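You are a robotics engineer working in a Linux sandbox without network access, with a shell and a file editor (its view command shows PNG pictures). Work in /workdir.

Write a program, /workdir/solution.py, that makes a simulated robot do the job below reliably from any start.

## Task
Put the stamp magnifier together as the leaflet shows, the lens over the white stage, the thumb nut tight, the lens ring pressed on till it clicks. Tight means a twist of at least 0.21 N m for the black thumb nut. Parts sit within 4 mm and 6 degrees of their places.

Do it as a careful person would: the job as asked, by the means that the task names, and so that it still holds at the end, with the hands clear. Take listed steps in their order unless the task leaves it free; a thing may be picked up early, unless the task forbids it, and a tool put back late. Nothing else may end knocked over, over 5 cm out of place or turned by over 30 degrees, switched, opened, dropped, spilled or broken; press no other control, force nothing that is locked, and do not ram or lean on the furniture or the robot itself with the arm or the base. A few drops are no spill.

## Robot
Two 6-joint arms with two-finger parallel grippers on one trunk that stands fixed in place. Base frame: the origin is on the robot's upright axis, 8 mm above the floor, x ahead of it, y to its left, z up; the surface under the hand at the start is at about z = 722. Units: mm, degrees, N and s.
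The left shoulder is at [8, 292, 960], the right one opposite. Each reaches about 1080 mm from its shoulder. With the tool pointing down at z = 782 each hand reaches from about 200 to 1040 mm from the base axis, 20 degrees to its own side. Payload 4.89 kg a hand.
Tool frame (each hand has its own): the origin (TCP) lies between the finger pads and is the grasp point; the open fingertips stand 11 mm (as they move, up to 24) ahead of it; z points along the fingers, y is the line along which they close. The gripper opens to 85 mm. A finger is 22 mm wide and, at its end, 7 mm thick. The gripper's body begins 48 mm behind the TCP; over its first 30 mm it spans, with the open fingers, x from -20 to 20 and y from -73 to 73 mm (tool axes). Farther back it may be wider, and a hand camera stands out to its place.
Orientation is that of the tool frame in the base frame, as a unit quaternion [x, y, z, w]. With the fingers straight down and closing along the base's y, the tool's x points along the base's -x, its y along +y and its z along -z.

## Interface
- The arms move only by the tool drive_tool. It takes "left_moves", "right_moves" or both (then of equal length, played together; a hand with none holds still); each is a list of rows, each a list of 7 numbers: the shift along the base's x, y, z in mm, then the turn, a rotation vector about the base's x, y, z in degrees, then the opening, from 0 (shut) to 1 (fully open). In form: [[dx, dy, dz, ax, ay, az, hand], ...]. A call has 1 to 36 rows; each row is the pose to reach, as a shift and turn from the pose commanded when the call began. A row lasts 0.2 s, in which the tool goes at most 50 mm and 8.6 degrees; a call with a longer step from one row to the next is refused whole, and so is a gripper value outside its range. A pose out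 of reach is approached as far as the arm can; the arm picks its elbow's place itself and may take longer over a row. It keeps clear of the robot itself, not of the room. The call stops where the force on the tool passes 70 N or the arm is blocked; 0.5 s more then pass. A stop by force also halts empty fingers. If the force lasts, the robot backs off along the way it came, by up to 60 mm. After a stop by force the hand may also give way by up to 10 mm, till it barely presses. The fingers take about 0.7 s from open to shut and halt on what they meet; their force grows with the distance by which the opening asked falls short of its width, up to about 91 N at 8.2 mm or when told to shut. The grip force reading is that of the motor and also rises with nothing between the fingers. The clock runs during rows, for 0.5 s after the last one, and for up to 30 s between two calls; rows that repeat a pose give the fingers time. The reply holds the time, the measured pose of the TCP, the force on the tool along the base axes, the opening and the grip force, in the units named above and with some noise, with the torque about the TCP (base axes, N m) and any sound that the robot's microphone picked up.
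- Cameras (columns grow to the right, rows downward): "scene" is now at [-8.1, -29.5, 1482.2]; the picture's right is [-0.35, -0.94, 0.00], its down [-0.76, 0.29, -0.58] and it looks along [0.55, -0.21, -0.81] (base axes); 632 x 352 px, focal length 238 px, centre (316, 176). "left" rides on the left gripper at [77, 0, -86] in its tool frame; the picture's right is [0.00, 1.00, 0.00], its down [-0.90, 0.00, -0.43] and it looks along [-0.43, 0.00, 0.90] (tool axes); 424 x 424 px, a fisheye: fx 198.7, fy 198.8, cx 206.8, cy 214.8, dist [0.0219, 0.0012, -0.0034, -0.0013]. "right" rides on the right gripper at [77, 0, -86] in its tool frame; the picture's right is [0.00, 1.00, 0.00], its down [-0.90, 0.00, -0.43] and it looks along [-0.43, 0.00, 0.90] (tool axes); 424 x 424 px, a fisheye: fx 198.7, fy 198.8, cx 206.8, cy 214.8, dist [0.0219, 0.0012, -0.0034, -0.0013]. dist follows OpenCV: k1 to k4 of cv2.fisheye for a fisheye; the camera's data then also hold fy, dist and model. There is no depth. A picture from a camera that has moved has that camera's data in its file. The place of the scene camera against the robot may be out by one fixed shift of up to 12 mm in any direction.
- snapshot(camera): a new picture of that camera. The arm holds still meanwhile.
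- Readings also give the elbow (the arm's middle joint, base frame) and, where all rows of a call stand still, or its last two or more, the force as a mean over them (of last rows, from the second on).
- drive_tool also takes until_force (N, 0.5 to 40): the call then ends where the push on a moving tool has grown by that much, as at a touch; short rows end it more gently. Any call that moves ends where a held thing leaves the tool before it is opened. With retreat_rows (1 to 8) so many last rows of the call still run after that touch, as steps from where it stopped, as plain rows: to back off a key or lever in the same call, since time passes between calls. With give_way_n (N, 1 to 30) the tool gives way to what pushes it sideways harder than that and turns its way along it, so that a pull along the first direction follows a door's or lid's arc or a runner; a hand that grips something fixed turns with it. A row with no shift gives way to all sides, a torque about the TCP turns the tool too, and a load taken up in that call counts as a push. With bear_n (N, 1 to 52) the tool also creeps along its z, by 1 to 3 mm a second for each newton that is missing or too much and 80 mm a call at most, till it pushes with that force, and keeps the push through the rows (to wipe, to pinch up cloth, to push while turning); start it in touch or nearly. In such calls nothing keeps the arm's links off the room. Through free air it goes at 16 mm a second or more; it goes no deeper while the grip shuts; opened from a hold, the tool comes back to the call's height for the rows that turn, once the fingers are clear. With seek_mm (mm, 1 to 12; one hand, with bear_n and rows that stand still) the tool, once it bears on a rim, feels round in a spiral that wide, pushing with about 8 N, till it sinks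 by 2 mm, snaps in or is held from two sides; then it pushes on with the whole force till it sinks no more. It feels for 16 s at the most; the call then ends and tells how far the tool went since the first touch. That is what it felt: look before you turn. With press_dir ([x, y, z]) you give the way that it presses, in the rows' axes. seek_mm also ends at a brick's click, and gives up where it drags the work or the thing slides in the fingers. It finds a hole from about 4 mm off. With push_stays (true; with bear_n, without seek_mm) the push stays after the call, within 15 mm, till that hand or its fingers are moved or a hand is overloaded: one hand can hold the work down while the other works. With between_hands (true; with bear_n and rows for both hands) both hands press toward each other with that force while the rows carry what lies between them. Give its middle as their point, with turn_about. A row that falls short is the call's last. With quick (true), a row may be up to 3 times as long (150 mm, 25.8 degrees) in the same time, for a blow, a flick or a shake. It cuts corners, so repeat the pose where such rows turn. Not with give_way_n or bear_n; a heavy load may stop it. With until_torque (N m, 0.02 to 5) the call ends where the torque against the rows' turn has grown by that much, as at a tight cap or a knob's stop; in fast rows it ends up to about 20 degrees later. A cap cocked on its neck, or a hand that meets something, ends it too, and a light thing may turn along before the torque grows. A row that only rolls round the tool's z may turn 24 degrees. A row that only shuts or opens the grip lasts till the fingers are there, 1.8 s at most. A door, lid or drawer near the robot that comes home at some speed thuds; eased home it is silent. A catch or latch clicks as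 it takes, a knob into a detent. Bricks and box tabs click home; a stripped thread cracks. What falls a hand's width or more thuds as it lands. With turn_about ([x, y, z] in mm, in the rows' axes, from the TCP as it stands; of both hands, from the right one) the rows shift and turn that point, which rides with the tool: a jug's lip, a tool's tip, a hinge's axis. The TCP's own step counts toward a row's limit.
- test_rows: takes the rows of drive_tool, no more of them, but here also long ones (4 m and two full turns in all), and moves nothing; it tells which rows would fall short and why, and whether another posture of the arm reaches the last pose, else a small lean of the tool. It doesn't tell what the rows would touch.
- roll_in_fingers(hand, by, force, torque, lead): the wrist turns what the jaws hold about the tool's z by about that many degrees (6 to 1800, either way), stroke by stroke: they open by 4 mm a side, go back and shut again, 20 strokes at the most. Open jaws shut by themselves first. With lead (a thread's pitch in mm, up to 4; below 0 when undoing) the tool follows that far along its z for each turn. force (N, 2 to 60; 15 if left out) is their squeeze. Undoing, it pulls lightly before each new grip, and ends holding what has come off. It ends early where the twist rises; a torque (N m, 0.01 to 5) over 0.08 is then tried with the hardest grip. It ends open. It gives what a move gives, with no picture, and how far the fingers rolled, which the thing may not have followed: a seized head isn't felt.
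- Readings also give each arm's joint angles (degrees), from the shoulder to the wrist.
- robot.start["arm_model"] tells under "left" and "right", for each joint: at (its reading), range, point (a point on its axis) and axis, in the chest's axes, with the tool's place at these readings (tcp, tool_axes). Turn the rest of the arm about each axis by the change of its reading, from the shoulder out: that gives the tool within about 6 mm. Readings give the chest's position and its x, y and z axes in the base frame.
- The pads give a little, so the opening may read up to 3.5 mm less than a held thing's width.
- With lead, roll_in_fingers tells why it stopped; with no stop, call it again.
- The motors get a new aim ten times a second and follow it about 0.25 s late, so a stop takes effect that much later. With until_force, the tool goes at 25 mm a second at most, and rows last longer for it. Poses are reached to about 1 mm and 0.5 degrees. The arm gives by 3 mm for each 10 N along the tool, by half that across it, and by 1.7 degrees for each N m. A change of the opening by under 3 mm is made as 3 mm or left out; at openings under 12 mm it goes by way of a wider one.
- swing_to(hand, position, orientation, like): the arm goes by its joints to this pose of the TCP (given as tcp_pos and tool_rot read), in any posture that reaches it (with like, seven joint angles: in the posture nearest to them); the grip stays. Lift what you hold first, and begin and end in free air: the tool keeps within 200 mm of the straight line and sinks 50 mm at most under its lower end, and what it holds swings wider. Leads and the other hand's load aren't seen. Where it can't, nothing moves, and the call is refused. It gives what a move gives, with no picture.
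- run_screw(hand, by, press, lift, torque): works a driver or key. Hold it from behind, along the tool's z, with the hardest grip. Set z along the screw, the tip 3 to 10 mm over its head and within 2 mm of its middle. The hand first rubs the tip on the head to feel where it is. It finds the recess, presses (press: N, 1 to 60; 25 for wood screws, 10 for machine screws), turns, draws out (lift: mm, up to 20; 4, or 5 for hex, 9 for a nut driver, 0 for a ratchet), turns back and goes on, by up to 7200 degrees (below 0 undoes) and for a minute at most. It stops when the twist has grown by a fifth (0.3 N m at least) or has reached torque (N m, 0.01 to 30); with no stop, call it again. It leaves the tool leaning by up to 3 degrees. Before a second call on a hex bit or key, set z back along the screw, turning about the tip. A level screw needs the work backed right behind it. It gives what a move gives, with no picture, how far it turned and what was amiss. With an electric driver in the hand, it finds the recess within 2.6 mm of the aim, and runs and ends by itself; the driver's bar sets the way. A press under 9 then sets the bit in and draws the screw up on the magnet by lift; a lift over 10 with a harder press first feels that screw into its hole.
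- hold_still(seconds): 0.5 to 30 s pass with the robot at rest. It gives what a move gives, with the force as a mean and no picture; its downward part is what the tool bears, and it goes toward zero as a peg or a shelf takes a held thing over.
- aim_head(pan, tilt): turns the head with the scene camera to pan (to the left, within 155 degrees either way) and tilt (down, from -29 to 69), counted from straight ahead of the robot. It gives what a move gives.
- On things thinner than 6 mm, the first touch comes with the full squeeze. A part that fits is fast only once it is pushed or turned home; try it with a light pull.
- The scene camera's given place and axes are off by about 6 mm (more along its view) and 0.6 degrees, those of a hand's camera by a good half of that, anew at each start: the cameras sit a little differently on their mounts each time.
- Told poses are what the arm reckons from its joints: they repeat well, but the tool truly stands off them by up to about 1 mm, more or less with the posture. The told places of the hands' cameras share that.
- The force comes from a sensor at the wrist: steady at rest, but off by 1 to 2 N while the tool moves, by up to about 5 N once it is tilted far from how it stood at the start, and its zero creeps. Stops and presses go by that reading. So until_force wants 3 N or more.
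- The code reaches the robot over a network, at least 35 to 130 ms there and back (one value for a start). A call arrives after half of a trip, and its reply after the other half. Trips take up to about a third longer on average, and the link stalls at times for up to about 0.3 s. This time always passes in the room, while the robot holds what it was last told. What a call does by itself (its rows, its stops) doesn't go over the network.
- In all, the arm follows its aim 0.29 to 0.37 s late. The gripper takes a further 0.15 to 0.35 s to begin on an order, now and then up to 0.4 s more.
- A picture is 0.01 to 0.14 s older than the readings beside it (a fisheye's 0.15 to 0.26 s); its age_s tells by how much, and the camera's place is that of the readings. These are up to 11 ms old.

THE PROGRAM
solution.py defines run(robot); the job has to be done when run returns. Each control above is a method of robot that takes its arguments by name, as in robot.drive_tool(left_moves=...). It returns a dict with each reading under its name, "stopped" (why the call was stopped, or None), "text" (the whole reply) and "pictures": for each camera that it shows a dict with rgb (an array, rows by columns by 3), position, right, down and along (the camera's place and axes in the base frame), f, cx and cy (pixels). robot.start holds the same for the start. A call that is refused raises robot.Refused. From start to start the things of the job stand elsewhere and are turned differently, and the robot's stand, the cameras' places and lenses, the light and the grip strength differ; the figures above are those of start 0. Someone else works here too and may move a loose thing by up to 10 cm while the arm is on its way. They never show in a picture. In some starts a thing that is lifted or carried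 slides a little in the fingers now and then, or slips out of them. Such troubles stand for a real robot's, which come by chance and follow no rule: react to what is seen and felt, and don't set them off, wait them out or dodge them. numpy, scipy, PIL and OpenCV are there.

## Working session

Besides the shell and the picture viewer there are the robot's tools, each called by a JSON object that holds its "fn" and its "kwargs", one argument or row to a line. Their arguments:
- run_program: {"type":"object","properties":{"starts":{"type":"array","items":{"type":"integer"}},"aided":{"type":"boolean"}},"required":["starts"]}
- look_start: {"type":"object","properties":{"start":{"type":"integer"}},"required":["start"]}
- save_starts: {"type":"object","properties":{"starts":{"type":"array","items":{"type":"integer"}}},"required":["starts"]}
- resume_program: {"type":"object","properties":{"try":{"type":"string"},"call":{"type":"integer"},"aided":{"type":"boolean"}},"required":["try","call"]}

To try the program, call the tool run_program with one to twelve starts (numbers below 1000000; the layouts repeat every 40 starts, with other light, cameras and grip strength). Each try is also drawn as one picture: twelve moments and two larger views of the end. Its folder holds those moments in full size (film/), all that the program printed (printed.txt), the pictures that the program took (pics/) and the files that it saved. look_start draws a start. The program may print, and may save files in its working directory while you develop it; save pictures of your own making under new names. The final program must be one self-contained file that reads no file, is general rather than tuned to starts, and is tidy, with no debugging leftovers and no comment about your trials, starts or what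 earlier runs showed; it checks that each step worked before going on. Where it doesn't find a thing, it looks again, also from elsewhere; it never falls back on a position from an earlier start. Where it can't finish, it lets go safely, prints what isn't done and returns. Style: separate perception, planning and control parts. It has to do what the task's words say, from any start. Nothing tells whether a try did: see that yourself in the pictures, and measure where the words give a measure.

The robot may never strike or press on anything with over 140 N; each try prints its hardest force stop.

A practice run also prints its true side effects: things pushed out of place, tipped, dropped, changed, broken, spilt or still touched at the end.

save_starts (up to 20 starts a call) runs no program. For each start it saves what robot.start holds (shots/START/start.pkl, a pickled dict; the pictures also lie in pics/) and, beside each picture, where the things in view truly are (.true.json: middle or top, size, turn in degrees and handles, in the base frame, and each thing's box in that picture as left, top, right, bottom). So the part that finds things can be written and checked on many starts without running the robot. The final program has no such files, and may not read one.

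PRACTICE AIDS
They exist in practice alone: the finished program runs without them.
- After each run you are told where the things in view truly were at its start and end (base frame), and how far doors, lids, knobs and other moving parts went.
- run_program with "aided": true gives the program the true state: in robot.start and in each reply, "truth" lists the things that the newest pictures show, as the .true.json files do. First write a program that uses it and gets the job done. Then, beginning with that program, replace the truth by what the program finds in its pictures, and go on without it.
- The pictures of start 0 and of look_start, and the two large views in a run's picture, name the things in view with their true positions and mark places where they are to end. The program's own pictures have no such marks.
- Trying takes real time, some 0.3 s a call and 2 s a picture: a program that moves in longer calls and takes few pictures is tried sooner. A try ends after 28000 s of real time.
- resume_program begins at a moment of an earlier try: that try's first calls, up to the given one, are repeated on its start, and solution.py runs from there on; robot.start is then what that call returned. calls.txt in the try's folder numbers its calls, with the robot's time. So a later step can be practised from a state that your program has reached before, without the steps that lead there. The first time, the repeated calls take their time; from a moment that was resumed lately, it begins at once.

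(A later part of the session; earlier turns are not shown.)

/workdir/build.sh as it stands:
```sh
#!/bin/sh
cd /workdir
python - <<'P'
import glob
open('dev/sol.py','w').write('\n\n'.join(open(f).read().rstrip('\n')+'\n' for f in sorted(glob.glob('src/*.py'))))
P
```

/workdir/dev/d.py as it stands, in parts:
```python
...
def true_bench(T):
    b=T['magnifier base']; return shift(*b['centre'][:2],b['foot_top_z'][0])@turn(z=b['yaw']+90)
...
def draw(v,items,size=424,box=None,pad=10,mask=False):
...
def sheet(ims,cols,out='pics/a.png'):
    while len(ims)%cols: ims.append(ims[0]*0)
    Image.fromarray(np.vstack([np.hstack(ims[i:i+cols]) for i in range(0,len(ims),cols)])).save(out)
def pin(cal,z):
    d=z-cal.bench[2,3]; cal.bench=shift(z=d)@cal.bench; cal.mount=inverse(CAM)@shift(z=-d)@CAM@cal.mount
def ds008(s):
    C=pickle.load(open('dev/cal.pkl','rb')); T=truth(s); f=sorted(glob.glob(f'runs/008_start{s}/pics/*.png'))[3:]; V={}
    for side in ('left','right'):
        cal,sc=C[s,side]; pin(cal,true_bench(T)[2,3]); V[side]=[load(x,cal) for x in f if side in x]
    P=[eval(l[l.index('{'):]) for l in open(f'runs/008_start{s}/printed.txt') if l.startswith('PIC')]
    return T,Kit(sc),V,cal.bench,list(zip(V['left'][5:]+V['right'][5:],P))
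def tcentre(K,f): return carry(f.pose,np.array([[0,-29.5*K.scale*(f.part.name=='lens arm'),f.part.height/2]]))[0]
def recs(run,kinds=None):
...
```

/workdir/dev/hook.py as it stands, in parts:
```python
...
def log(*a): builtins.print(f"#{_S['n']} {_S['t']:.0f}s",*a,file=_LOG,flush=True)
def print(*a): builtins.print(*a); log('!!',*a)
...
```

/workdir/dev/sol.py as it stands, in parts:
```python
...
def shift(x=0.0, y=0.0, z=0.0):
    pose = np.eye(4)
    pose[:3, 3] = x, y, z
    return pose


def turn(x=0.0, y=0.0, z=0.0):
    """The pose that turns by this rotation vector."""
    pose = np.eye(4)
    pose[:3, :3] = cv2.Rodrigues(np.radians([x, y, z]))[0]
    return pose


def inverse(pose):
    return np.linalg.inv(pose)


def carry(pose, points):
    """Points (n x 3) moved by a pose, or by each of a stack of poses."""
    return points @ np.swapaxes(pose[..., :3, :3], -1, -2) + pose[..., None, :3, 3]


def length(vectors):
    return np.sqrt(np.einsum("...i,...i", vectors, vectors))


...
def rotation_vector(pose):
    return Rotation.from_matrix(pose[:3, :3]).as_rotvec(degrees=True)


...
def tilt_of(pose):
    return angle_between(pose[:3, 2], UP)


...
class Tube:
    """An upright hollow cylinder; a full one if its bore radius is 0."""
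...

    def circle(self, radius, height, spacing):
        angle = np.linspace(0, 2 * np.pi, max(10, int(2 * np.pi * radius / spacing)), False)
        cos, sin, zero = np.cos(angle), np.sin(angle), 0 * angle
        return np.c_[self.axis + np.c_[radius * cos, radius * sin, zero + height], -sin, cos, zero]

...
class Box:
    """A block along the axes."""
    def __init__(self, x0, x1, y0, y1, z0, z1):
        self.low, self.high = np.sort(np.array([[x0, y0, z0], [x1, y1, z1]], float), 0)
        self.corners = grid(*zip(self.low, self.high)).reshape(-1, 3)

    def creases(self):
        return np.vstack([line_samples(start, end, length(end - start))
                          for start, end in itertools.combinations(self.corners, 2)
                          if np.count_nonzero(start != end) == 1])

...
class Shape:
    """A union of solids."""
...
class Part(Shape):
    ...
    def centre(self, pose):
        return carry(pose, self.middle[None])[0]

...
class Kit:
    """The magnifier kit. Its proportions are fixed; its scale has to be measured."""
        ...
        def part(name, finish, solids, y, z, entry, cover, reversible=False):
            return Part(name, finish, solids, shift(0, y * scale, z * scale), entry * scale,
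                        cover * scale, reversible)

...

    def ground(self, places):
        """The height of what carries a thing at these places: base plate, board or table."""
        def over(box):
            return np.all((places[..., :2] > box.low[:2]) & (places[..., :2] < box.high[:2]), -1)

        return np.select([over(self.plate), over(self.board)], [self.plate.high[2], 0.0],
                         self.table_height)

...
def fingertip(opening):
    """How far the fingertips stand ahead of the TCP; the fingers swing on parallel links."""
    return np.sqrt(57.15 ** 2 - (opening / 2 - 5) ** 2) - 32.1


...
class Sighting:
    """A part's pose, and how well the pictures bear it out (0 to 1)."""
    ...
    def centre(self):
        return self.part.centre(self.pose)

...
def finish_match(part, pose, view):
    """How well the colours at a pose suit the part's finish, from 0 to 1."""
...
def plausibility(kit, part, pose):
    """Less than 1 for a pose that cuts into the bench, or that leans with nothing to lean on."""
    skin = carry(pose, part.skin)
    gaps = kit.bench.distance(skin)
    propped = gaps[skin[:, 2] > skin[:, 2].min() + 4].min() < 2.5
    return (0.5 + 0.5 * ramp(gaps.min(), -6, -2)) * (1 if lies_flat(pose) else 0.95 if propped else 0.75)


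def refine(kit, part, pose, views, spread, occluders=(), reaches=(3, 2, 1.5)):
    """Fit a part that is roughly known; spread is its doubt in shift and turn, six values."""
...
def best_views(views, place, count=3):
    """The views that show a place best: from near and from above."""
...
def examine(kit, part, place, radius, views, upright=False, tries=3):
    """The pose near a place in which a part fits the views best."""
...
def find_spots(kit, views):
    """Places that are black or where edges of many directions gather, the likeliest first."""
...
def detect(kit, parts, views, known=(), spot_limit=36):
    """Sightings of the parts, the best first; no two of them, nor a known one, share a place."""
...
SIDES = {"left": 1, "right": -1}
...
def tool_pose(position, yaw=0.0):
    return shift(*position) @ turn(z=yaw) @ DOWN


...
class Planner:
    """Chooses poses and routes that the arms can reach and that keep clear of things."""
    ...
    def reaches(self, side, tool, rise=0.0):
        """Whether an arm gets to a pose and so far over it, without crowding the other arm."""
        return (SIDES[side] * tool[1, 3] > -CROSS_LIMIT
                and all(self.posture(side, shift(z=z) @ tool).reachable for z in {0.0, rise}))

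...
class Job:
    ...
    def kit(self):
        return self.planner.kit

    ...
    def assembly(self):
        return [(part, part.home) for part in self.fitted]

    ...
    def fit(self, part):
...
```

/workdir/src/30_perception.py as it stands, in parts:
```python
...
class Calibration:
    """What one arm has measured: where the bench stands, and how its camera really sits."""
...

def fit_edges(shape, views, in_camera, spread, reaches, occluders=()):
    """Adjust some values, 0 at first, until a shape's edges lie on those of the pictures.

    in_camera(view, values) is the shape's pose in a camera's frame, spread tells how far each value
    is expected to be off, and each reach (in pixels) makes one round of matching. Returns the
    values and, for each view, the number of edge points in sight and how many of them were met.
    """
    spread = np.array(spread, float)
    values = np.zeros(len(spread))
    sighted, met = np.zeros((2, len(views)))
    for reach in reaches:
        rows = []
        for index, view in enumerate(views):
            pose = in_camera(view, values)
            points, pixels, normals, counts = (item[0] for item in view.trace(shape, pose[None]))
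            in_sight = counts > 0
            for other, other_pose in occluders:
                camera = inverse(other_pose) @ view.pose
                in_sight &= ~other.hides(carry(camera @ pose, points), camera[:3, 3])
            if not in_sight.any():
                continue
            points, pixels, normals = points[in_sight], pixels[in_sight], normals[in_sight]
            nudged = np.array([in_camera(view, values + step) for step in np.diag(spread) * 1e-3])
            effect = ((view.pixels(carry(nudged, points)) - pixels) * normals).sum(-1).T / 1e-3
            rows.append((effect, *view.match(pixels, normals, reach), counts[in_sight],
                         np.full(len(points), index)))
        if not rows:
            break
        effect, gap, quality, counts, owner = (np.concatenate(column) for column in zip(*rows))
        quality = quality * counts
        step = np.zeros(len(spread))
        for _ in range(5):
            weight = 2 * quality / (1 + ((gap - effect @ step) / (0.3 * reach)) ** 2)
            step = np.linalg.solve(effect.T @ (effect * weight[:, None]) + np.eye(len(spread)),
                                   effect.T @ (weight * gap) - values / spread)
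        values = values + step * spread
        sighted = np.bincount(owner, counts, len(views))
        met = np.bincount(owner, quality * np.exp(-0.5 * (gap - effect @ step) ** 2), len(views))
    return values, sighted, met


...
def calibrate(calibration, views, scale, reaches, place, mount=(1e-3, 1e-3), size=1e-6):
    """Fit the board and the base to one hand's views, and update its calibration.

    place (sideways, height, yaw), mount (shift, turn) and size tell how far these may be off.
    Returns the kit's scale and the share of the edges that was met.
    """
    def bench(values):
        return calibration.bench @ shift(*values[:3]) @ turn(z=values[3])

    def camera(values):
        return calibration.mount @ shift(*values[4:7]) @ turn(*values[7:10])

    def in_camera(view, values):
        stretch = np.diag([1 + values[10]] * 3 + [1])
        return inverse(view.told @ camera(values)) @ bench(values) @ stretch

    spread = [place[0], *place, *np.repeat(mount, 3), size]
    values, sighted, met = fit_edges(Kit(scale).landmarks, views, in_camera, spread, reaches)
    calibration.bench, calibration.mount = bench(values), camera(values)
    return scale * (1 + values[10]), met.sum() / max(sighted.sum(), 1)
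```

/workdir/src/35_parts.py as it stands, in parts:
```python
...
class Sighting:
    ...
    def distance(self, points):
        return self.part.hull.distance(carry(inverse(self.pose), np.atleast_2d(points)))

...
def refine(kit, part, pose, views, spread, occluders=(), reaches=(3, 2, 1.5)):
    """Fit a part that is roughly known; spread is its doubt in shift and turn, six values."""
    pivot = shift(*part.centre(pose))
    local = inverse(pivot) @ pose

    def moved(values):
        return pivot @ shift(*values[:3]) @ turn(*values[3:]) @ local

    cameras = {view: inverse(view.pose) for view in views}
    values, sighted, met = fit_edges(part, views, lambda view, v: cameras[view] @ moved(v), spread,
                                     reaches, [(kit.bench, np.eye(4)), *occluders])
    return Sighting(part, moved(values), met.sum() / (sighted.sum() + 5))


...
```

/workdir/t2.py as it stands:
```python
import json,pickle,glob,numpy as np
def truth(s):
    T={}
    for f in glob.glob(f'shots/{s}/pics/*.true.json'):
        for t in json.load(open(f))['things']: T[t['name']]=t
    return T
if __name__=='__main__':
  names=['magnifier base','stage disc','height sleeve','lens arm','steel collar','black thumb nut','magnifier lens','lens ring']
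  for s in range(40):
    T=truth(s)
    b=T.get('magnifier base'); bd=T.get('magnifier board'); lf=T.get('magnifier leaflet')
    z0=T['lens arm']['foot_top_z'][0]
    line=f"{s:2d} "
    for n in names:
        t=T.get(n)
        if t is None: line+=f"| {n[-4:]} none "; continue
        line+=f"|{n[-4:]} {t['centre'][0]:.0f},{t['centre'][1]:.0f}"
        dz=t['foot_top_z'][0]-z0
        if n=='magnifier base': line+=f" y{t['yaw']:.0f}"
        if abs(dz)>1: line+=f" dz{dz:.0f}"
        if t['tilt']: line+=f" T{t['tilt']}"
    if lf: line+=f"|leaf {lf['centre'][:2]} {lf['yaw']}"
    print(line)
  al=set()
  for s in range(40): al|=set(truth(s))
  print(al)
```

```bash
cd /workdir; L(){ cut -c1-150 runs/$1/log.txt | grep -v -E '^#[0-9]* [0-9]*s     |cal |detect|pick '; }; L 014_start34 | sed -n '5,75p'
```

```text
#37 102s feel True [-19.6 119.4  30. ] [0.  0.5 0.7] [-6.  0. -1.] 25.3
#39 103s touch left [589.5 174.2 745.8] [ 1.6 -0.2 -6.8] ([590.0, 174.0, 799.0], [747.0, 851.0])
#44 115s inspect right e disc [ 219.  -368.7   10.6] t67 sc 0.29 err [ 341.3 -629.9    1.8] T0
#44 115s !! Setback: no grasp reaches the stage disc where it lies
#48 125s inspect right NONE at e disc [ 219.  -368.7   10.6] t67 sc 0.29 err [ 341.3 -629.9    1.8] T0
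#83 222s inspect left e disc [-63.7 290.2   7. ] t0 sc 0.74 err [-0.2  0.5 -1.1] T0
#90 232s closed 45.1 44.5 18.5 [ 0.2 -0.2 -0.1] 0.0
#93 238s hold e disc [ 0.3 30.2 39.7] t0 sc 0.00 err [ 0.  -0.6 -0.4] T1 44.5 None
#95 241s feel True [0.1 0.3 0.1] [0.  0.1 0.7]
#98 245s sits e disc [ 0.5 29.8 20.5] t1 sc 0.61 err [ 0.3 -1.  -0.6] T0 moved [ 0.5 -0.2  0.5]
#102 254s inspect left sleeve [190.  226.8  -3.1] t90 sc 0.44 err [ 0.1 -0.7 -1.2] T90
#102 254s restage left 17.9 [ 0.6  0.  -0.8] [-5.6 -0.  27.9] -> [-0.4 -0.7 -0.6] [  49.  -132.5   48.8] 1
#110 267s closed 20.3 20.0 20.0 [0.8 0.7 0.2] 17.9
#113 276s feel True [  40.5 -112.1  -12.4] [ 0.9 -0.4  0. ]
#120 292s inspect right sleeve [  40.1 -149.1   28.2] t0 sc 0.69 err [-0.6 -0.3 -1.6] T180
#128 304s closed 20.3 20.3 19.6 [ 0.4  0.1 -0.3] 0.0
#131 310s hold sleeve [  0.3 -38.1 146.5] t0 sc 0.00 err [-0.3  0.7 -1.3] T180 20.3 None
#135 320s feel True [-0.   0.  -0.1] [-0.1 -0.4  0.4]
#138 323s sits sleeve [  1.1 -38.   41.1] t0 sc 0.70 err [ 1.5 -0.1 -1.7] T180 moved [ 1.1 -0.4 -0.1]
#143 335s inspect left ns arm [ 24.1 169.    9.4] t0 sc 0.46 err [-0.1  0.  -0.8] T0
#151 347s closed 20.1 20.8 17.8 [0.6 0.8 0.4] 0.2
#154 354s hold ns arm [ -0.3  30.2 127.7] t0 sc 0.00 err [ 0.2 -0.3 -0.4] T0 20.8 None
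#158 362s feel True [-0.  -0.6  2.7] [ 0.3 -0.4 -2.2]
#159 379s    >> drive_tool left None ['the left tool went since the first touch: [-1.2, 0.6, -0.2]'] [4.8, 3.9, 5.6] 20.8
#159 379s seek None [-1.3  0.2 -0. ] [4.8 3.9 5.6]
#162 383s sits ns arm [ 0.3 31.4 78.6] t2 sc 0.59 err [ 0.  -0.1  1.4] T2 moved [ 0.3  1.4 -0. ]
#167 395s inspect right collar [  69.9 -304.7   -8.9] t0 sc 0.54 err [-0.  -0.6 -1.7] T0
#173 407s closed 20.7 20.3 19.2 [-0.2 -0.2  0.1] 1.7
#176 413s hold collar [  0.1 -37.3 122.8] t0 sc 0.00 err [ 0.4 -0.5 -2. ] T0 20.3 None
#180 419s feel False [ 0.3  0.7 -0.4] [-1.2 -0.8  3.9]
#183 423s sits collar [ -0.  -36.1  85.4] t0 sc 0.41 err [ 0.2  0.6 -1.4] T2 moved [-0.   1.4 -0.1]
#187 430s inspect right mb nut [  -2.  -308.8    0.1] t90 sc 0.48 err [ 0.8 -0.1 -0.7] T90
#187 430s restage right 15.1 [ 0.   0.6 -0.8] [-5.9 -0.  21.8] -> [ 0.4 -0.7 -0.6] [   3.  -227.4   24.4] 0
#195 444s closed 26.3 25.3 19.1 [ 0.4 -0.4  0.1] 15.1
#198 453s feel True [  10.  -202.6  -89.2] [-0.5  0.9  1.9]
#204 463s inspect right mb nut [   9.4 -238.5    7. ] t0 sc 0.59 err [-0.2 -0.1 -1.7] T0
#209 471s closed 26.3 25.3 19.0 [ 0.1 -0.1 -0.1] 0.0
#212 476s hold mb nut [ -0.4 -37.3 124.9] t0 sc 0.00 err [-0.1 -0.6 -1.8] T0 25.3 None
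#216 482s feel True [-0.5  0.1  9.1] [ 0.2 -0.1 -0.2]
#217 500s    >> drive_tool right None ['the right tool went since the first touch: [1.3, -7.7, -0.7]'] [-5.9, -7.7, 10.3] 25.3
#217 500s seek None [-0.3 -7.9  5.4] [-5.9 -7.7 10.3]
#218 568s    >> roll_in_fingers right None ['fingers rolled: 1020.0', 'strokes: 7'] [-0.1, 0.2, 0.2] 38.7
#219 633s    >> roll_in_fingers right None ['fingers rolled: 900.0', 'strokes: 6'] [-0.2, -0.1, 0.2] 38.7
#220 658s    >> roll_in_fingers right the twist at the wrist rose to the torque asked for ['fingers rolled: 103.0', 'strokes: 3'] [-0.2, -0.1, -0.3] 3
#220 658s screw True [  1.1 -45.2 117.3] [-0.2 -0.1 -0.3] [ 1. -2.  2.] 38.7
#221 671s    >> roll_in_fingers right the twist at the wrist rose to the torque asked for ['fingers rolled: 0.0', 'strokes: 2'] [-0.6, -0.1, 0.3] 38.7
#221 671s screw True [  0.8 -45.2 117.5] [-0.6 -0.1  0.3] [ 1. -8.  2.] 38.7
#223 673s sits mb nut [ -0.7 -37.4  96.2] t0 sc 0.06 err [-1.4  7.3 -1.6] T0 moved [-0.7  0.1 -0.1]
#223 673s !! Setback: the black thumb nut isn't seen in its place
#227 681s inspect right NONE at mb nut [  0.  -37.6  96.2] t0 sc 1.00 err [-0.7  7.2 -1.5] T0
#261 761s inspect right mb nut [ 222.6 -401.5    1.5] t113 sc 0.29 err [ 253.8 -335.3  -96.2] T0
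#261 761s !! Setback: no grasp reaches the black thumb nut where it lies
#265 770s inspect right mb nut [ 223.1 -401.7    1.5] t113 sc 0.27 err [ 254.3 -335.4  -96.3] T0
#265 770s !! Setback: no grasp reaches the black thumb nut where it lies
#269 779s inspect right mb nut [ 222.6 -401.8    1.5] t113 sc 0.27 err [ 253.8 -335.5  -96.2] T0
#269 779s !! Setback: no grasp reaches the black thumb nut where it lies
#273 788s inspect right mb nut [ 222.5 -399.2    1.6] t112 sc 0.26 err [ 253.5 -332.9  -96.2] T0
#273 788s !! Setback: no grasp reaches the black thumb nut where it lies
#277 798s inspect right NONE at mb nut [ 222.5 -399.2    1.6] t112 sc 0.26 err [ 253.5 -332.9  -96.2] T0
#311 869s inspect right NONE at mb nut [ 225.1 -403.8   -2.5] t48 sc 0.25 err [ 256.5 -337.3 -100.3] T0
#315 878s inspect right mb nut [ 221.5 -361.6    1.7] t125 sc 0.27 err [ 249.1 -295.6  -96.1] T0
#315 878s !! Setback: no grasp reaches the black thumb nut where it lies
#319 888s inspect right NONE at mb nut [ 221.5 -361.6    1.7] t125 sc 0.27 err [ 249.1 -295.6  -96.1] T0
#353 959s inspect right mb nut [ 223.  -398.4    1.5] t114 sc 0.31 err [ 253.9 -332.1  -96.3] T0
#353 959s !! Setback: no grasp reaches the black thumb nut where it lies
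#357 969s inspect right NONE at mb nut [ 223.  -398.4    1.5] t114 sc 0.31 err [ 253.9 -332.1  -96.3] T0
#391 1042s inspect right NONE at mb nut [ 220.3 -372.6    1.7] t128 sc 0.23 err [ 248.9 -306.6  -96.1] T0
#391 1042s !! Setback: the black thumb nut is nowhere to be seen
#391 1042s !! Stopped: the black thumb nut is nowhere to be seen. Not fitted: black thumb nut, magnifier lens, lens ring.
#392 1046s cpu 234
```

```bash
cd /workdir && cat > L <<'P'
#!/bin/sh
cut -c1-160 runs/$1/log.txt | grep -v -E '^#[0-9]* [0-9]*s     |cal |detect|pick |touch |drive_tool.*since' | sed -E 's/ [0-9]+s / /; s/  +/ /g; s/\[ /[/g'
P
chmod +x L; ./L 014_start11 | sed -n '5,62p'; echo; ./L 014_start24 | grep -B4 -A9 slipped; grep -h 'hold ' runs/014_start{25,15,24}/log.txt | sed -E 's/.*hold (.{6}).* err/\1/' | tr '\n' ';'
```

```text
#43 inspect left e disc [-57.8 144. 7.2] t0 sc 0.71 err [1.2 0.6 -1.4] T0
#51 closed 46.4 45.6 27.1 [0.6 -0.3 0.7] 0.0
#54 hold e disc [0.1 30.6 40.2] t0 sc 0.00 err [1. 0.2 -1.4] T0 45.6 None
#57 feel True [0.3 -0. 0.6] [0.5 0.3 1.5]
#60 sits e disc [0.6 31.2 20.8] t0 sc 0.69 err [1.6 0.6 -1.9] T0 moved [0.6 0.2 0.2]
#64 inspect left sleeve [56. 209.3 29. ] t0 sc 0.60 err [0.6 1.6 -1.7] T0
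#72 closed 20.9 20.9 36.1 [0. 0.4 0.2] 0.0
#74 >> drive_tool left stopped in row 4 (left hand): the held thing left the tool; the commanded pose is now the measured one [] [0.2, 0.1, 0.4] 12.2
#75 !! Setback: the height sleeve slipped out of the fingers
#79 inspect left NONE at sleeve [56. 209.3 29. ] t0 sc 0.60 err [-36.4 20.6 17.3] T90
#87 inspect left sleeve [96.7 197.5 11. ] t90 sc 0.47 err [1.2 1.1 -0.6] T90
#87 restage left 9.3 [0.5 -0.2 -0.8] [8.1 0. 14.9] -> [0.6 0.6 -0.6] [27.7 138.4 30.9] 1
#95 closed 20.9 21.3 41.0 [0.3 0.3 -0.8] 9.3
#96 >> drive_tool left stopped in row 4 (left hand): the held thing left the tool; the commanded pose is now the measured one [] [0.8, 0.8, 3.4] 14.1
#97 !! Setback: the height sleeve slipped out of the fingers
#102 inspect left sleeve [100. 197.8 10.8] t90 sc 0.48 err [0.5 0.7 -0.8] T90
#102 restage left 9.8 [0.5 -0.2 -0.8] [9.1 0. 14.9] -> [0.6 0.5 -0.6] [26.9 138.5 30.1] 1
#107 closed 20.9 20.5 35.9 [-0.1 0.1 0.2] 9.8
#110 feel True [39.6 188.3 -12.7] [0.4 -0.7 -0.8]
#116 inspect left sleeve [39.9 149.9 29. ] t0 sc 0.64 err [1.2 0.4 -1.7] T180
#124 closed 20.9 21.3 41.0 [-0.3 -0.5 -0.3] 0.0
#127 hold sleeve [-0.3 -38.6 149.1] t0 sc 0.00 err [1.1 0.3 -1.6] T179 21.3 None
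#129 feel True [0.4 -0.6 0.4] [-0.4 0.2 0.7]
#132 sits sleeve [0.5 -39.2 42.3] t0 sc 0.61 err [0.8 0.6 -1.4] T180 moved [0.5 -0.5 -0.1]
#136 inspect left ns arm [100.5 65.2 9.7] t0 sc 0.59 err [1. 1.6 -1. ] T0
#136 restage right 11.8 [0.1 0.5 -0.9] [29.9 0. 37.1] -> [0.1 0.5 -0.9] [7.1 128.4 28.4] 0
#145 closed 20.7 21.3 42.2 [-0.1 -0.1 0.6] 11.8
#148 feel True [13.7 140.9 -69. ] [0.5 0.1 -1.3]
#155 inspect left ns arm [13.5 171.5 9.7] t0 sc 0.56 err [0.3 0.8 -1. ] T0
#163 closed 20.7 21.3 44.0 [-0.3 -0.6 -1.1] 0.4
#166 hold ns arm [-0.7 30.2 130.6] t0 sc 0.00 err [0.6 -0. -0.1] T2 21.3 None
#170 feel True [0.2 -0.2 3. ] [0.3 -0.1 -1.1]
#171 >> drive_tool left stopped in row 2 (left hand): it sank and bears again, or is held from two sides; the commanded pose is now the measured one ['t
#171 seek None [-1.2 -1.4 2.7] [-0.4 -0.8 -1.7]
#176 feel True [0. -0.1 34.3] [0.1 -0.4 -2.2]
#177 >> drive_tool left stopped in row 2 (left hand): it sank and bears again, or is held from two sides; the commanded pose is now the measured one ['t
#177 seek None [-0.9 -1.4 8.4] [-0.2 -0.5 -1.7]
#178 feel True [-0.8 -1.5 8.4] [-0.2 -0.4 -0.8]
#179 >> drive_tool left stopped in row 2 (left hand): it sank and bears again, or is held from two sides; the commanded pose is now the measured one ['t
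#179 seek None [-0.9 -1.2 3.3] [0. -0.4 1.3]
#180 feel True [-0.9 -1.3 3.2] [0.7 0.1 -0.8]
#181 >> drive_tool left stopped in row 2 (left hand): it sank and bears again, or is held from two sides; the commanded pose is now the measured one ['t
#181 seek None [-0.8 -1.5 3.2] [-1.3 -0.9 -1. ]
#182 !! Setback: the lens arm doesn't go into its place
#184 feel True [40.4 141.4 -66.3] [0.8 0. -1.9]
#190 inspect left ns arm [40.3 172.7 9.7] t0 sc 0.56 err [-0.2 0.9 -1. ] T0
#198 closed 20.7 21.3 43.8 [-0.6 0.1 -0.3] 0.4
#201 hold ns arm [-0.1 31.1 130.2] t0 sc 0.00 err [0.4 0.7 -1.4] T0 21.3 None
#205 feel True [0.4 -0.2 36.1] [0.2 -0.7 -1.4]
#206 >> drive_tool left stopped in row 2 (left hand): it sank and bears again, or is held from two sides; the commanded pose is now the measured one ['t
#206 seek None [-0.5 -0.8 9.5] [-0.5 -1.1 -1.6]
#207 feel True [-1.3 -1.2 8.5] [-0.2 -0.9 -2.3]
#208 >> drive_tool left stopped in row 2 (left hand): it sank and bears again, or is held from two sides; the commanded pose is now the measured one ['t
#208 seek None [-2.6 -1.7 -0.2] [-0.3 -0.6 -1. ]
#211 sits ns arm [-0.7 29.5 80.7] t1 sc 0.70 err [0.9 1.4 -0.3] T2 moved [-0.7 -1.4 -0.3]
#216 inspect right collar [124.8 -282.6 4.3] t0 sc 0.61 err [-0.4 -0. -0.7] T0
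#224 closed 21.3 21.3 36.3 [-0.4 0.6 0.2] 0.0
#227 hold collar [0.2 -38.5 126. ] t0 sc 0.00 err [0. -0.3 -1. ] T1 21.3 None

#81 sits sleeve [0.7 -39.5 43.1] t0 sc 0.65 err [0.2 0.1 -0.8] T0 moved [0.7 -0.2 -0. ]
#85 inspect left ns arm [79.9 140.3 9.8] t0 sc 0.55 err [0.1 0.4 -1. ] T0
#93 closed 21.1 21.5 67.2 [0.2 0.1 -0.8] 0.0
#95 >> drive_tool left stopped in row 8 (left hand): the held thing left the tool; the commanded pose is now the measured one ['heard: thud'] [0.2, -0.2
#96 !! Setback: the lens arm slipped out of the fingers
#100 inspect left ns arm [78.6 137.4 9.8] t0 sc 0.54 err [0.4 0.1 -1. ] T0
#108 closed 21.1 21.5 65.6 [-0.7 0.3 -0.2] 0.0
#111 hold ns arm [-0.7 31.2 132.6] t0 sc 0.00 err [-0.6 -0.9 -1.2] T0 21.5 None
#115 feel True [-0.3 -0.2 0.2] [0.7 -0.3 -1.5]
#118 sits ns arm [-0. 32.6 82.2] t2 sc 0.64 err [0. 0.7 1.1] T2 moved [-0. 1.1 -0.3]
#123 inspect right collar [65.6 -286.1 4.4] t0 sc 0.59 err [-0.4 0.7 -0.2] T0
#131 closed 21.6 21.5 73.6 [0.2 0.4 0.2] 0.0
#134 hold collar [-0.3 -39.8 128. ] t0 sc 0.00 err [-0.9 0.2 -0.6] T1 21.5 None
#138 feel True [0.3 0.6 -0.1] [0.4 -0.4 0.4]
e disc [-0.1  0.1 -1. ] T0 45.6 None;sleeve [ 0.7 -0.5 -0.5] T0 21.2 None;ns arm [-0.3  0.4 -1.2] T0 21.2 None;collar [-0.6 -0.3 -0.6] T0 21.2 None;mb nut [ 0.1  0.7 -2.4] T0 26.0 None;r lens [ 0.2 -0.2 -0.8] T0 42.4 None;s ring [ 0.1 -0.3 -1.1] T0 56.4 None;e disc [ 0.1 -0.1 -1.9] T1 44.5 None;sleeve [ 0.4  0.2 -1.4] T0 20.5 None;ns arm [-0.5  0.3 -0.8] T0 20.5 None;collar [ 0.7 -0.4 -1.6] T0 19.5 None;mb nut [ 0.4  0.  -1. ] T0 25.5 None;r lens [-0.1 -0.7 -1.6] T1 40.8 None;s ring [ 0.  -0.3 -0.3] T0 54.8 None;e disc [-0.4 -0.2 -1.1] T0 46.5 None;sleeve [ 0.7  0.  -1.1] T0 21.5 None;ns arm [-0.6 -0.9 -1.2] T0 21.5 None;collar [-0.9  0.2 -0.6] T1 21.5 None;mb nut [-0.3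 -0.1 -0.5] T1 27.5 None;r lens [-0.4  0.3 -0.6] T0 42.8 None;s ring [ 0.2  0.1 -0.7] T1 57.5 None;
```

```bash
cd /workdir && ./L 014_start11 | sed -n '63,88p' | cut -c1-130; for s in 25 15 24; do ./L 014_start$s | grep -E 'seek|push|snap|NONE|restage' | cut -c1-90 | awk '/push/{p=$0;next}{if(p)print p;p="";print}' ; done
```

```text
#229 feel True [0.4 0.2 23.6] [-0.3 0.6 1.4]
#230 >> drive_tool right stopped in row 2 (right hand): it sank and bears again, or is held from two sides; the commanded pose is 
#230 seek None [-1.7 -2.3 -0.5] [-0.1 0. 2.3]
#233 sits collar [-1.2 -40.7 88. ] t0 sc 0.37 err [0.2 -0.2 -0. ] T2 moved [-1.2 -2.1 0.1]
#263 inspect right mb nut [-27.1 -241.4 7.2] t0 sc 0.49 err [-0.3 -0. -0.8] T0
#271 closed 27.1 26.2 28.4 [-0.3 -0.8 -0.3] 0.0
#274 hold mb nut [-0.2 -39. 127.9] t0 sc 0.00 err [-0.4 -0.7 -1.1] T0 26.2 None
#276 feel True [0.2 0.1 15.4] [0.3 0.7 1.9]
#277 >> drive_tool right stopped in row 2 (right hand): it sank and bears again, or is held from two sides; the commanded pose is 
#277 seek None [-2.3 -2.4 5.7] [0.2 0.3 1.7]
#278 >> roll_in_fingers right None ['fingers rolled: 1020.0', 'strokes: 7'] [0.1, 0.8, 1.1] 39.1
#279 >> roll_in_fingers right None ['fingers rolled: 900.0', 'strokes: 6'] [0.3, 0.4, 0.8] 39.1
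#280 >> roll_in_fingers right the twist at the wrist rose to the torque asked for ['fingers rolled: 80.0', 'strokes: 3'] [0.1, 0.8
#280 screw True [-3.2 -40.3 122.2] [0.1 0.8 0.8] [-10. 6. -1.] 39.1
#281 >> roll_in_fingers right the twist at the wrist rose to the torque asked for ['fingers rolled: 0.0', 'strokes: 2'] [0.1, 0.7,
#281 screw True [-3. -40.4 122.2] [0.1 0.7 1. ] [-12. 5. -2.] 39.1
#283 sits mb nut [-2. -40.7 99. ] t0 sc 0.58 err [0.4 -0. -1.1] T0 moved [-2. -2. -0.1]
#287 inspect right r lens [144.7 -189.7 6.8] t0 sc 0.55 err [0.2 0.2 -1.3] T0
#287 restage right 9.9 [0.1 0. -1. ] [6. 0. 17.7] -> [0.1 0. -1. ] [-136.3 -119.3 11.6] 1
#295 closed 42.5 42.6 32.7 [-0.5 0.6 0.4] 9.9
#298 feel True [-141.4 -151.6 -96.9] [-0.4 0.7 1.4]
#304 inspect right r lens [-140.6 -119.7 -6.8] t0 sc 0.57 err [0.1 0.5 -0.8] T0
#312 closed 42.5 42.2 27.9 [0.1 -0.1 -0.2] 4.7
#315 hold r lens [0.3 30.3 110.5] t0 sc 0.00 err [0.2 0.9 -1.1] T1 42.2 None
#319 feel True [-0.9 -1.2 4. ] [0.4 -1.1 -0.2]
#320 seek None [-5.9 -5.7 0.2] [-2.9 1.8 9.7]
#43 restage left 8.5 [0.2 -0. -1. ] [-4. -0. 17.] -> [-0.2 0. -1. ] [-21. 150. 24.7] 0
#136 seek None [0.2 -0.9 -0. ] [-0.3 0. 1.7]
#143 restage right 38.4 [0. 0. -1.] [-2.5 -0. 12.4] -> [-0. 0. -1.] [-22.5 -208.5 25.9] 0
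#158 restage right 9.3 [0.5 -0.3 -0.8] [-6. 0. 21.8] -> [-0.4 0.7 -0.6] [-13. -222.6 24.7]
#215 seek None [1. 0.8 0.6] [0.9 -4.3 7.3]
#246 push 37.7 [0.4 31.5 123.9] [-5. -4.4 37.7] [-24. 39. 0.] 35.6
#247 >> drive_tool right None ['heard: snap'] [-9.3, -5.6, 49.2] 35.2
#99 seek None [0.8 -2.6 -0.3] [-1.6 -4.5 -1.4]
#123 seek None [-1. -2.4 -0.5] [-0.6 -0.5 1.4]
#130 restage right 51.9 [0.4 -0.7 -0.6] [-4.2 -0. 20.1] -> [-0.5 0.3 -0.8] [-7. -157.4 27.
#147 restage right 11.6 [0.5 -0.3 -0.8] [-5.9 -0. 21.8] -> [0.4 0.7 -0.6] [-26.9 -162.7 24
#176 seek None [-1.4 -2.7 5.8] [-0.2 -0.3 1.6]
#202 seek None [-1.4 -2.6 0.5] [-0.6 0.4 2.1]
#226 seek None [-1.5 -2.3 0.5] [-0.7 0.2 1.4]
#236 push 24.2 [0.7 30.3 120.8] [-4.1 -2. 24.2] [-24. 25. 1.] 35.2
#237 >> drive_tool right None ['heard: snap'] [2.4, -2.6, 29.0] 32.8
#145 inspect right NONE at mb nut [-91.1 -279.1 -2.7] t36 sc 0.48 err [-0.4 0.8 -0.3] T36
#153 inspect right NONE at mb nut [-90.8 -279.6 -2.6] t38 sc 0.43 err [0. 0.4 -0.3] T36
#183 restage right 12.1 [-0.1 0.2 -1. ] [7.3 -0. 21.4] -> [-0.4 -0.4 -0.8] [-15.5 -236.3 2
#214 seek None [0.8 -0.6 6.2] [0.4 0.3 -1.3]
#266 push 10.8 [0.7 31.9 125.9] [-0.7 0.4 10.8] [-18. 1. 1.] 36.5
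#267 >> drive_tool right None ['heard: snap'] [-2.7, -1.3, 20.8] 36.8
```

```bash
cd /workdir && cat > dev/t_det.py <<'P'
from d import *
from multiprocessing import Pool
def job(a):
    cv2.setNumThreads(1)
    run,k=a; r=list(recs(run,['detect']))[k]; K=r['K']; V=r['V'](); parts=K.parts[r['fitted']:]; t=time.process_time()
    R=detect(K,parts,V,[Sighting(p,p.home,1) for p in K.parts[:r['fitted']]]); out=[]; good=[]
    for p in parts:
        c=carry(inverse(r['bench']),np.array([r['truth'][p.name]['centre']]))[0]
        m=[f for f in R if f.part is p and length((tcentre(K,f)-c)[:2])<10]; good+=m
        if len(V)>2 or m: out.append(f'{p.name[-4:]} '+(f'{m[0].score:.2f}' if m else '----'))
    bad=[f for f in R if not any(f is g for g in good)][:2]
    return f'{run[5:]} {k} n{len(V)} {time.process_time()-t:.0f}s '+' '.join(out)+' | '+' '.join(f'{f.part.name[-4:]} {f.score:.2f} {f.centre[:2].round()}' for f in bad)
if __name__=='__main__':
    J=[]
    for pat in sys.argv[2:]:
        for run in sorted(glob.glob('runs/'+pat)): J+=[(run,k) for k in range(min(int(sys.argv[1]),len(list(recs(run,['detect'])))))]
    with Pool(2) as p:
        for l in p.imap(job,J): print(l,flush=True)
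P
export OMP_NUM_THREADS=1 OPENBLAS_NUM_THREADS=1; python dev/t_det.py 1 '01[34]_*'
cat > dev/t2.py.tmp <<'P'
P
rm dev/t2.py.tmp; cat > dev/t_miss.py <<'P'
from d import *
ims=[]
for a in sys.argv[1:]:
    run,kind,k,name=a.split(':'); r=list(recs('runs/'+run,[kind]))[int(k)]; K=r['K']; V=r['V'](); p=getattr(K,name)
    c=carry(inverse(r['bench']),np.array([r['truth'][p.name]['centre']]))[0]
    sp=find_spots(K,V); d=[length((s-c)[:2]) for s in sp]; i=int(np.argmin(d)); vs=best_views(V,c)
    f=examine(K,p,c,8,vs,False,3); g=refine(K,p,f.pose,vs,[.1]*6)
    print(a,c,'spot',i,len(sp),round(d[i]),f'sc {f.score:.2f} edge {g.score:.2f} t{tilt_of(f.pose):.0f}',tcentre(K,f)-c,np.array([finish_match(p,f.pose,v) for v in vs]),round(plausibility(K,p,f.pose),2))
    ims+=[draw(v,[(p,f.pose)],200,'fit',16) for v in vs]+[np.zeros((200,200,3),np.uint8)]*(3-len(vs))
sheet(ims,6)
P
python dev/t_miss.py 014_start8:detect:0:sleeve 014_start8:detect:1:sleeve 014_start34:detect:0:disc 014_start11:detect:0:nut 013_start2:detect:0:nut 014_start24:inspect:5:nut
```

```text
013_start2 0 n12 31s disc 0.71 eeve 0.44  arm 0.53 llar 0.63  nut 0.30 lens 0.54 ring 0.50 | ring 0.32 [ 214. -373.] llar 0.16 [133. -58.]
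014_start11 0 n12 22s disc 0.80 eeve 0.72  arm 0.56 llar 0.51  nut ---- lens 0.54 ring 0.50 | ring 0.51 [189. 108.] ring 0.38 [238. 134.]
014_start15 0 n12 29s disc 0.80 eeve 0.37  arm 0.53 llar 0.56  nut 0.41 lens 0.43 ring 0.53 | lens 0.36 [196. -72.] eeve 0.23 [225. -82.]
014_start24 0 n12 13s disc 0.65 eeve 0.59  arm 0.52 llar 0.55  nut 0.48 lens 0.59 ring 0.53 |  nut 0.24 [ 223. -381.]
014_start25 0 n12 34s disc 0.68 eeve 0.47  arm 0.58 llar 0.56  nut 0.28 lens 0.57 ring 0.53 |  nut 0.26 [ 222. -387.] llar 0.16 [ 214. -233.]
014_start34 0 n12 45s disc 0.37 eeve 0.38  arm 0.52 llar 0.53  nut 0.30 lens 0.57 ring 0.47 | ring 0.48 [ 230. -122.] ring 0.38 [ 197. -216.]
014_start8 0 n12 47s disc 0.25 eeve ----  arm 0.48 llar ----  nut 0.43 lens 0.52 ring 0.42 | ring 0.53 [ -80. -131.] ring 0.45 [ 221. -101.]
014_start8:detect:0:sleeve [-76.72 168.9   29.4 ] spot 14 40 4 sc 0.13 edge 0.70 t0 [ 0.22 -0.65 -0.55] [0.   0.24 0.31] 1.0
014_start8:detect:1:sleeve [-75.75 169.14  30.06] spot 10 46 2 sc 0.16 edge 0.72 t0 [ 0.28 -0.88 -1.31] [0.   0.35 0.31] 1.0
014_start34:detect:0:disc [-63.53 289.71  13.56] spot 4 45 1 sc 0.38 edge 0.64 t0 [-0.1   0.34 -6.08] [0.31 0.45 1.  ] 1.0
014_start11:detect:0:nut [ -27.43 -242.1     9.96] spot 5 41 3 sc 0.19 edge 0.56 t180 [ 1.25  0.77 -2.45] [0.49 0.01 0.53] 1.0
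013_start2:detect:0:nut [ -21.95 -262.47   12.24] spot 9 34 0 sc 0.30 edge 0.49 t180 [ 0.63  0.15 -4.6 ] [0.74 0.64 0.44] 1.0
014_start24:inspect:5:nut [ -90.9  -279.99   -2.34] spot 2 19 2 sc 0.24 edge 0.58 t36 [ 0.56  0.15 -0.17] [0.   0.86] 0.95
```

View /workdir/pics/a.png

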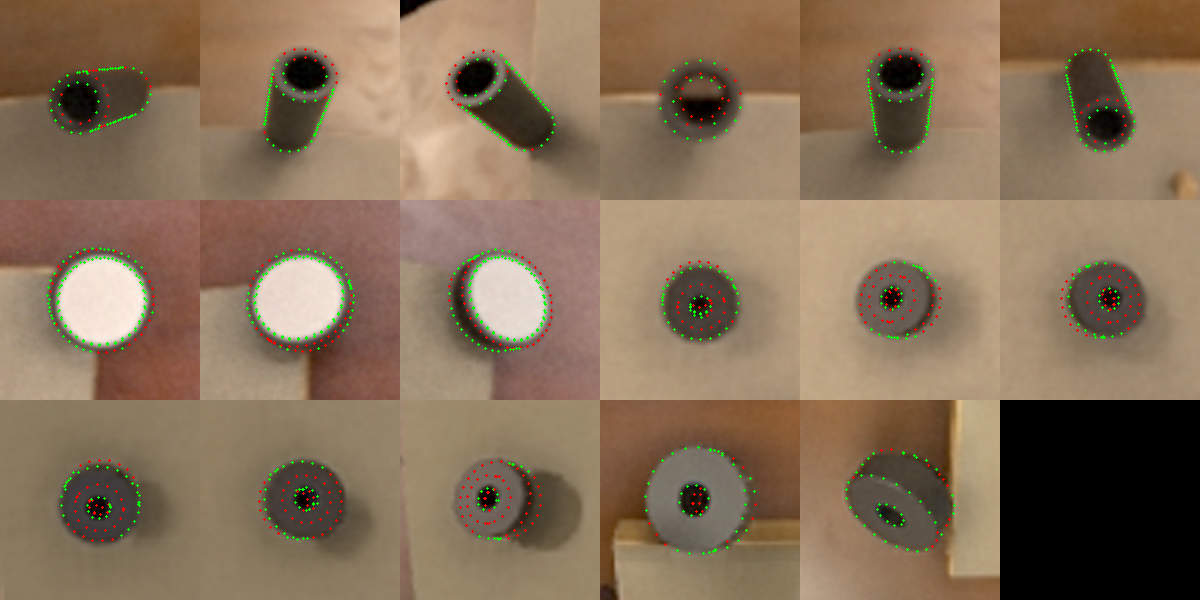

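```bash
cd /workdir && python - <<'P'
s=open('src/30_perception.py').read()
s=s.replace('''def fit_edges(shape''','''def all_round(weights, normals, groups):
    """The sum of the weights of edge points, less where a group's edges all run the same way."""
    x, y = normals.T
    total, *doubled = (np.bincount(groups, weights * term) for term in (1, x * x - y * y, 2 * x * y))
    return np.sqrt(np.maximum(total ** 2 - np.hypot(*doubled) ** 2, 0)).sum()


def fit_edges(shape''')
s=s.replace('''    values and, for each view, the number of edge points in sight and how many of them were met.''','''    values and the share of the edges in sight that was met.''')
s=s.replace('''    values = np.zeros(len(spread))
    sighted, met = np.zeros((2, len(views)))
''','''    values, share = np.zeros(len(spread)), 0.0
''')
s=s.replace('''counts[in_sight],
                         np.full(len(points), index)))''','''counts[in_sight], normals,
                         np.full(len(points), index)))''')
s=s.replace('''        effect, gap, quality, counts, owner = (np.concatenate(column) for column in zip(*rows))''','''        effect, gap, quality, counts, normals, owner = map(np.concatenate, zip(*rows))''')
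s=s.replace('''        sighted = np.bincount(owner, counts, len(views))
        met = np.bincount(owner, quality * np.exp(-0.5 * (gap - effect @ step) ** 2), len(views))
    return values, sighted, met''','''        met = quality * np.exp(-0.5 * (gap - effect @ step) ** 2)
        share = all_round(met, normals, owner) / (all_round(counts, normals, owner) + 5)
    return values, share''')
s=s.replace('''    values, sighted, met = fit_edges(Kit(scale)''','''    values, share = fit_edges(Kit(scale)''').replace("met.sum() / max(sighted.sum(), 1)","share")
open('src/30_perception.py','w').write(s)
s=open('src/35_parts.py').read()
s=s.replace('''    values, sighted, met = fit_edges(part, views, lambda view, v: cameras[view] @ moved(v), spread,
                                     reaches, [(kit.bench, np.eye(4)), *occluders])
    return Sighting(part, moved(values), met.sum() / (sighted.sum() + 5))''','''    values, share = fit_edges(part, views, lambda view, v: cameras[view] @ moved(v), spread,
                              reaches, [(kit.bench, np.eye(4)), *occluders])
    return Sighting(part, moved(values), share)''')
open('src/35_parts.py','w').write(s)
P
./build.sh
cat >> dev/d.py <<'P'
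def surveys(pats,maxk=2):
    """(tag, kit, views, truth-in-bench) of whole-area surveys, with the touched calibration."""
    for pat in pats:
        for run in sorted(glob.glob('runs/'+pat)):
            if '008_' in run:
                T,K,V,B,CL=ds008(int(run.split('start')[1])); yield run[5:],K,0,(lambda V=V:V['left'][:5]+V['right'][:5]),{n:(carry(inverse(B),np.array([t['centre']]))[0],t.get('tilt')) for n,t in T.items() if 'centre' in t}; continue
            R=[r for r in recs(run,['detect']) if len(r['views'])>6][:maxk]
            for k,r in enumerate(R):
                z=r['truth']['magnifier base']['foot_top_z'][0]-.5
                def V(r=r,z=z):
                    V=r['V']()
                    for v in V: pin(v.calibration,z)
                    return V
                B=r['bench'].copy(); B[2,3]=z
                yield f'{run[5:]}:{k}',r['K'],r['fitted'],V,{n:(carry(inverse(B),np.array([t['centre']]))[0],t.get('tilt')) for n,t in r['truth'].items() if 'centre' in t}
P
cat > dev/t_cand.py <<'P'
from d import *
from multiprocessing import Pool
S=list(surveys(sys.argv[2:],2))
def job(i):
    cv2.setNumThreads(1); sol.finish_match=lambda *a:1.0
    tag,K,nf,V,T=S[i]; V=V(); out=[]
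    spots=[(s,best_views(V,s)) for s in find_spots(K,V)]; spots=[x for x in spots if len(x[1])>1][:36]
    for j,(s,vs) in enumerate(spots):
        if K.plate.distance(s)<5 and nf: continue
        for pi,p in enumerate(K.parts):
            for up in (True,False):
                f=examine(K,p,s,max(12,p.height/3),vs,up,2); c=tcentre(K,f)
                near=min(K.parts,key=lambda q:length((T[q.name][0]-c)[:2])); d=length((T[near.name][0]-c)[:2])
                out.append(dict(tag=tag,spot=j,pi=pi,up=up,pose=f.pose,score=f.score,views=[V.index(v) for v in vs],near=K.parts.index(near),d=d,ttilt=T[near.name][1]))
    return out
if __name__=='__main__':
    with Pool(2) as p: R=sum(p.map(job,range(len(S)),1),[])
    pickle.dump(R,open(sys.argv[1],'wb')); print(len(S),len(R))
P
export OMP_NUM_THREADS=1 OPENBLAS_NUM_THREADS=1; (time python dev/t_cand.py dev/cand.pkl '01[34]_*' '008_*') > /tmp/cand.log 2>&1 &
sleep 1; cat > dev/t_reach.py <<'P'
from d import *
bad=[]
for s in range(40):
    try: T=truth(s); B=true_bench(T)
    except Exception as e: print('no',s); continue
    K=Kit(.96); P=Planner(K,{x:Calibration(B,np.eye(4)) for x in SIDES}); row=[]
    for side in SIDES:
        for pl in ((0,31,38),(0,31,150),(0,-38,170)):
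            row.append(max([m for m in range(-100,201,10) if P.reaches(side,tool_pose(np.add(pl,(m,0,0)),-45),20)],default=-999))
    if min(row)<60: print(s,B[:3,3],round(rotation_vector(B)[2]),row)
P
python dev/t_reach.py
```

```text
1 [795.  61. 753.] -12 [90, 70, 50, 0, -30, 30]
no 3
5 [ 738. -107.  747.] 13 [100, 70, -20, 150, 130, 140]
10 [ 746. -116.  750.] 14 [90, 60, -40, 150, 130, 130]
11 [829.  28. 738.] -11 [50, 30, 10, -10, -30, 20]
12 [732. -81. 749.] -11 [80, 60, 20, 160, 140, 170]
no 28
33 [616. 281. 752.] 14 [200, 200, 200, -10, -40, 10]
no 36
```

```bash
cd /workdir && python - <<'P'
s=open('src/20_models.py').read()
s=s.replace('''    def circle(self, radius, height, spacing):''','''    def shifted(self, x, y, z):
        return Tube(self.bore, self.radius, self.bottom + z, self.top + z, *self.axis[:2] + (x, y))

    def circle(self, radius, height, spacing):''')
s=s.replace('''.reshape(-1, 3)

    def creases(self):''','''.reshape(-1, 3)

    def shifted(self, *offset):
        return Box(*np.c_[self.low + offset, self.high + offset].ravel())

    def creases(self):''')
s=s.replace('''    def ground(self, places):''','''    def assembly(self, parts):
        """The board and the base with these parts in their places."""
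        return Shape(*self.landmarks.solids,
                     *[solid.shifted(*part.home[:3, 3]) for part in parts for solid in part.solids])

    def ground(self, places):''')
open('src/20_models.py','w').write(s)
s=open('src/30_perception.py').read()
s+='''

def bench_drift(assembly, view, occluders=()):
    """How the board has slid on the table since it was last measured, and the share of edges met."""
    def drift(values):
        return shift(*values[:2]) @ turn(z=values[2])

    camera = inverse(view.pose)
    fits = [fit_edges(assembly, [view], lambda _, values: camera @ drift(values), [5, 5, 2],
                      (12, 8, 5, 3, 2, 1.5)[first:], occluders) for first in (0, 2, 3)]
    values, share = max(fits, key=lambda fit: fit[1])
    return drift(values), share
'''
open('src/30_perception.py','w').write(s)
P
python - <<'P'
import glob
open('/workdir/dev/sol.py','w').write('\n\n'.join(open(f).read().rstrip('\n')+'\n' for f in sorted(glob.glob('/workdir/src/*.py'))))
P
cat > dev/t_drift.py <<'P'
from d import *
np.set_printoptions(precision=1)
ims=[]
for run in sorted(glob.glob('runs/014_start'+sys.argv[1])):
  for r in recs(run,['hold']):
    K=r['K']; v=r['V']()[0]; p=r['P']; A=K.assembly(K.parts[:r['fitted']]); occ=[(p.hull,r['guess'])]
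    tg=p.home[:3,3][None]
    D,s=bench_drift(A,v,occ); D2,s2=bench_drift(Shape(*A.solids[1:]),v,occ)
    t=carry(inverse(r['bench']),np.array([r['truth']['magnifier base']['centre']]))[0][:2]
    tool=r['tool']; held=inverse(tool)@r['guess']; cam=inverse(v.pose)@tool; pv=shift(z=fingertip(r['views'][0][1])-6)
    val,sh=fit_edges(p,[v],lambda _,x:cam@pv@shift(*x[:3])@turn(y=x[3])@inverse(pv)@held,[3,.5,3,5],(5,3,2,1.5))
    print(run[-2:],p.name[-4:],(carry(D,tg)-tg)[0,:2],f'{s:.2f}',(carry(D2,tg)-tg)[0,:2],f'{s2:.2f}','T',t,'| hand',val,f'{sh:.2f}')
    if len(ims)<7: ims.append(draw(v,[(A,D),(p,r['guess'])],320,(60,100,300)))
sheet(ims,4)
P
python dev/t_drift.py '[13]?'
```

```text
11 disc [ 0.5 -0.5] 0.64 [ 0.7 -0.5] 0.63 T [ 0.3 -1.1] | hand [-0.5  0.4 -0.   0. ] 0.67
11 eeve [0.1 0.2] 0.60 [0.2 0.2] 0.55 T [ 0.3 -1.1] | hand [-0.2  0.3  0.2 -0.4] 0.54
11  arm [-0.2  0.3] 0.63 [-0.5  0.3] 0.60 T [ 0.3 -1.1] | hand [-1.   0.6  1.2  0.7] 0.59
11  arm [-0.3 -1.3] 0.55 [-0.7 -1.4] 0.53 T [-2.5 -2.7] | hand [0.  0.5 0.1 1. ] 0.57
11 llar [-2.5 -2.2] 0.57 [-2.7 -2.1] 0.58 T [-2.  -1.9] | hand [-1.6  0.   1.3 -4.5] 0.43
11  nut [-1.  -1.4] 0.62 [-2.2 -1.7] 0.56 T [-2.  -1.9] | hand [-0.8  0.1  0.  -0.6] 0.28
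11 lens [-1.1 -1.4] 0.61 [-1.2 -1.7] 0.62 T [-2.5 -2.7] | hand [-1.   0.2  0.6 -1.7] 0.48
15 disc [ 0.1 -0.5] 0.64 [ 0.2 -0.5] 0.62 T [-0.3  0.2] | hand [-0.2  0.1 -1.1 -0.7] 0.66
15 eeve [-0.3  0.4] 0.48 [0.3 0.1] 0.40 T [-0.3  0.2] | hand [-0.8  0.2  0.8 -0.3] 0.46
15  arm [-0. -4.] 0.45 [ 0.8 -3.9] 0.38 T [-0.3  0.2] | hand [-0.5  0.5  1.   0.6] 0.57
15 llar [-0.3 -3.1] 0.53 [-1.1 -2.6] 0.52 T [-0.7 -3.1] | hand [-1.2  0.1  1.  -4.1] 0.43
15  nut [ 0.3 -2. ] 0.59 [-1.1 -2.5] 0.52 T [-0.7 -3.1] | hand [-1.5  0.2  0.3  3.4] 0.43
15 lens [-1.7 -2.5] 0.45 [-2.2 -2.7] 0.52 T [-2.8 -2.4] | hand [-0.4  0.3  1.1 -1.2] 0.43
15 ring [-2.  -2.8] 0.52 [-2.3 -2.9] 0.61 T [-2.9 -2.6] | hand [-0.4  0.4 -0.7  1.1] 0.48
34 disc [ 0.4 -0.7] 0.66 [ 0.5 -0.7] 0.66 T [ 0.5 -0.3] | hand [-0.5  0.1 -1.1 -0.7] 0.68
34 eeve [-0.3 -0.3] 0.63 [-0.1 -0.4] 0.56 T [-0.  -0.6] | hand [-0.7  0.  -0.8 -0.9] 0.53
34  arm [-0.2  0.2] 0.54 [-0.1  0.2] 0.47 T [ 0.5 -0.3] | hand [-0.2 -0.1  1.   1.1] 0.52
34 llar [-0.1  0.5] 0.62 [-0.5  0.5] 0.60 T [0.1 0.4] | hand [-1.8  0.4  1.3 -3.8] 0.37
34  nut [-0.1  0.6] 0.69 [-0.4  0.9] 0.58 T [0.1 0.4] | hand [-0.9  0.2 -0.5 -0.6] 0.31
```

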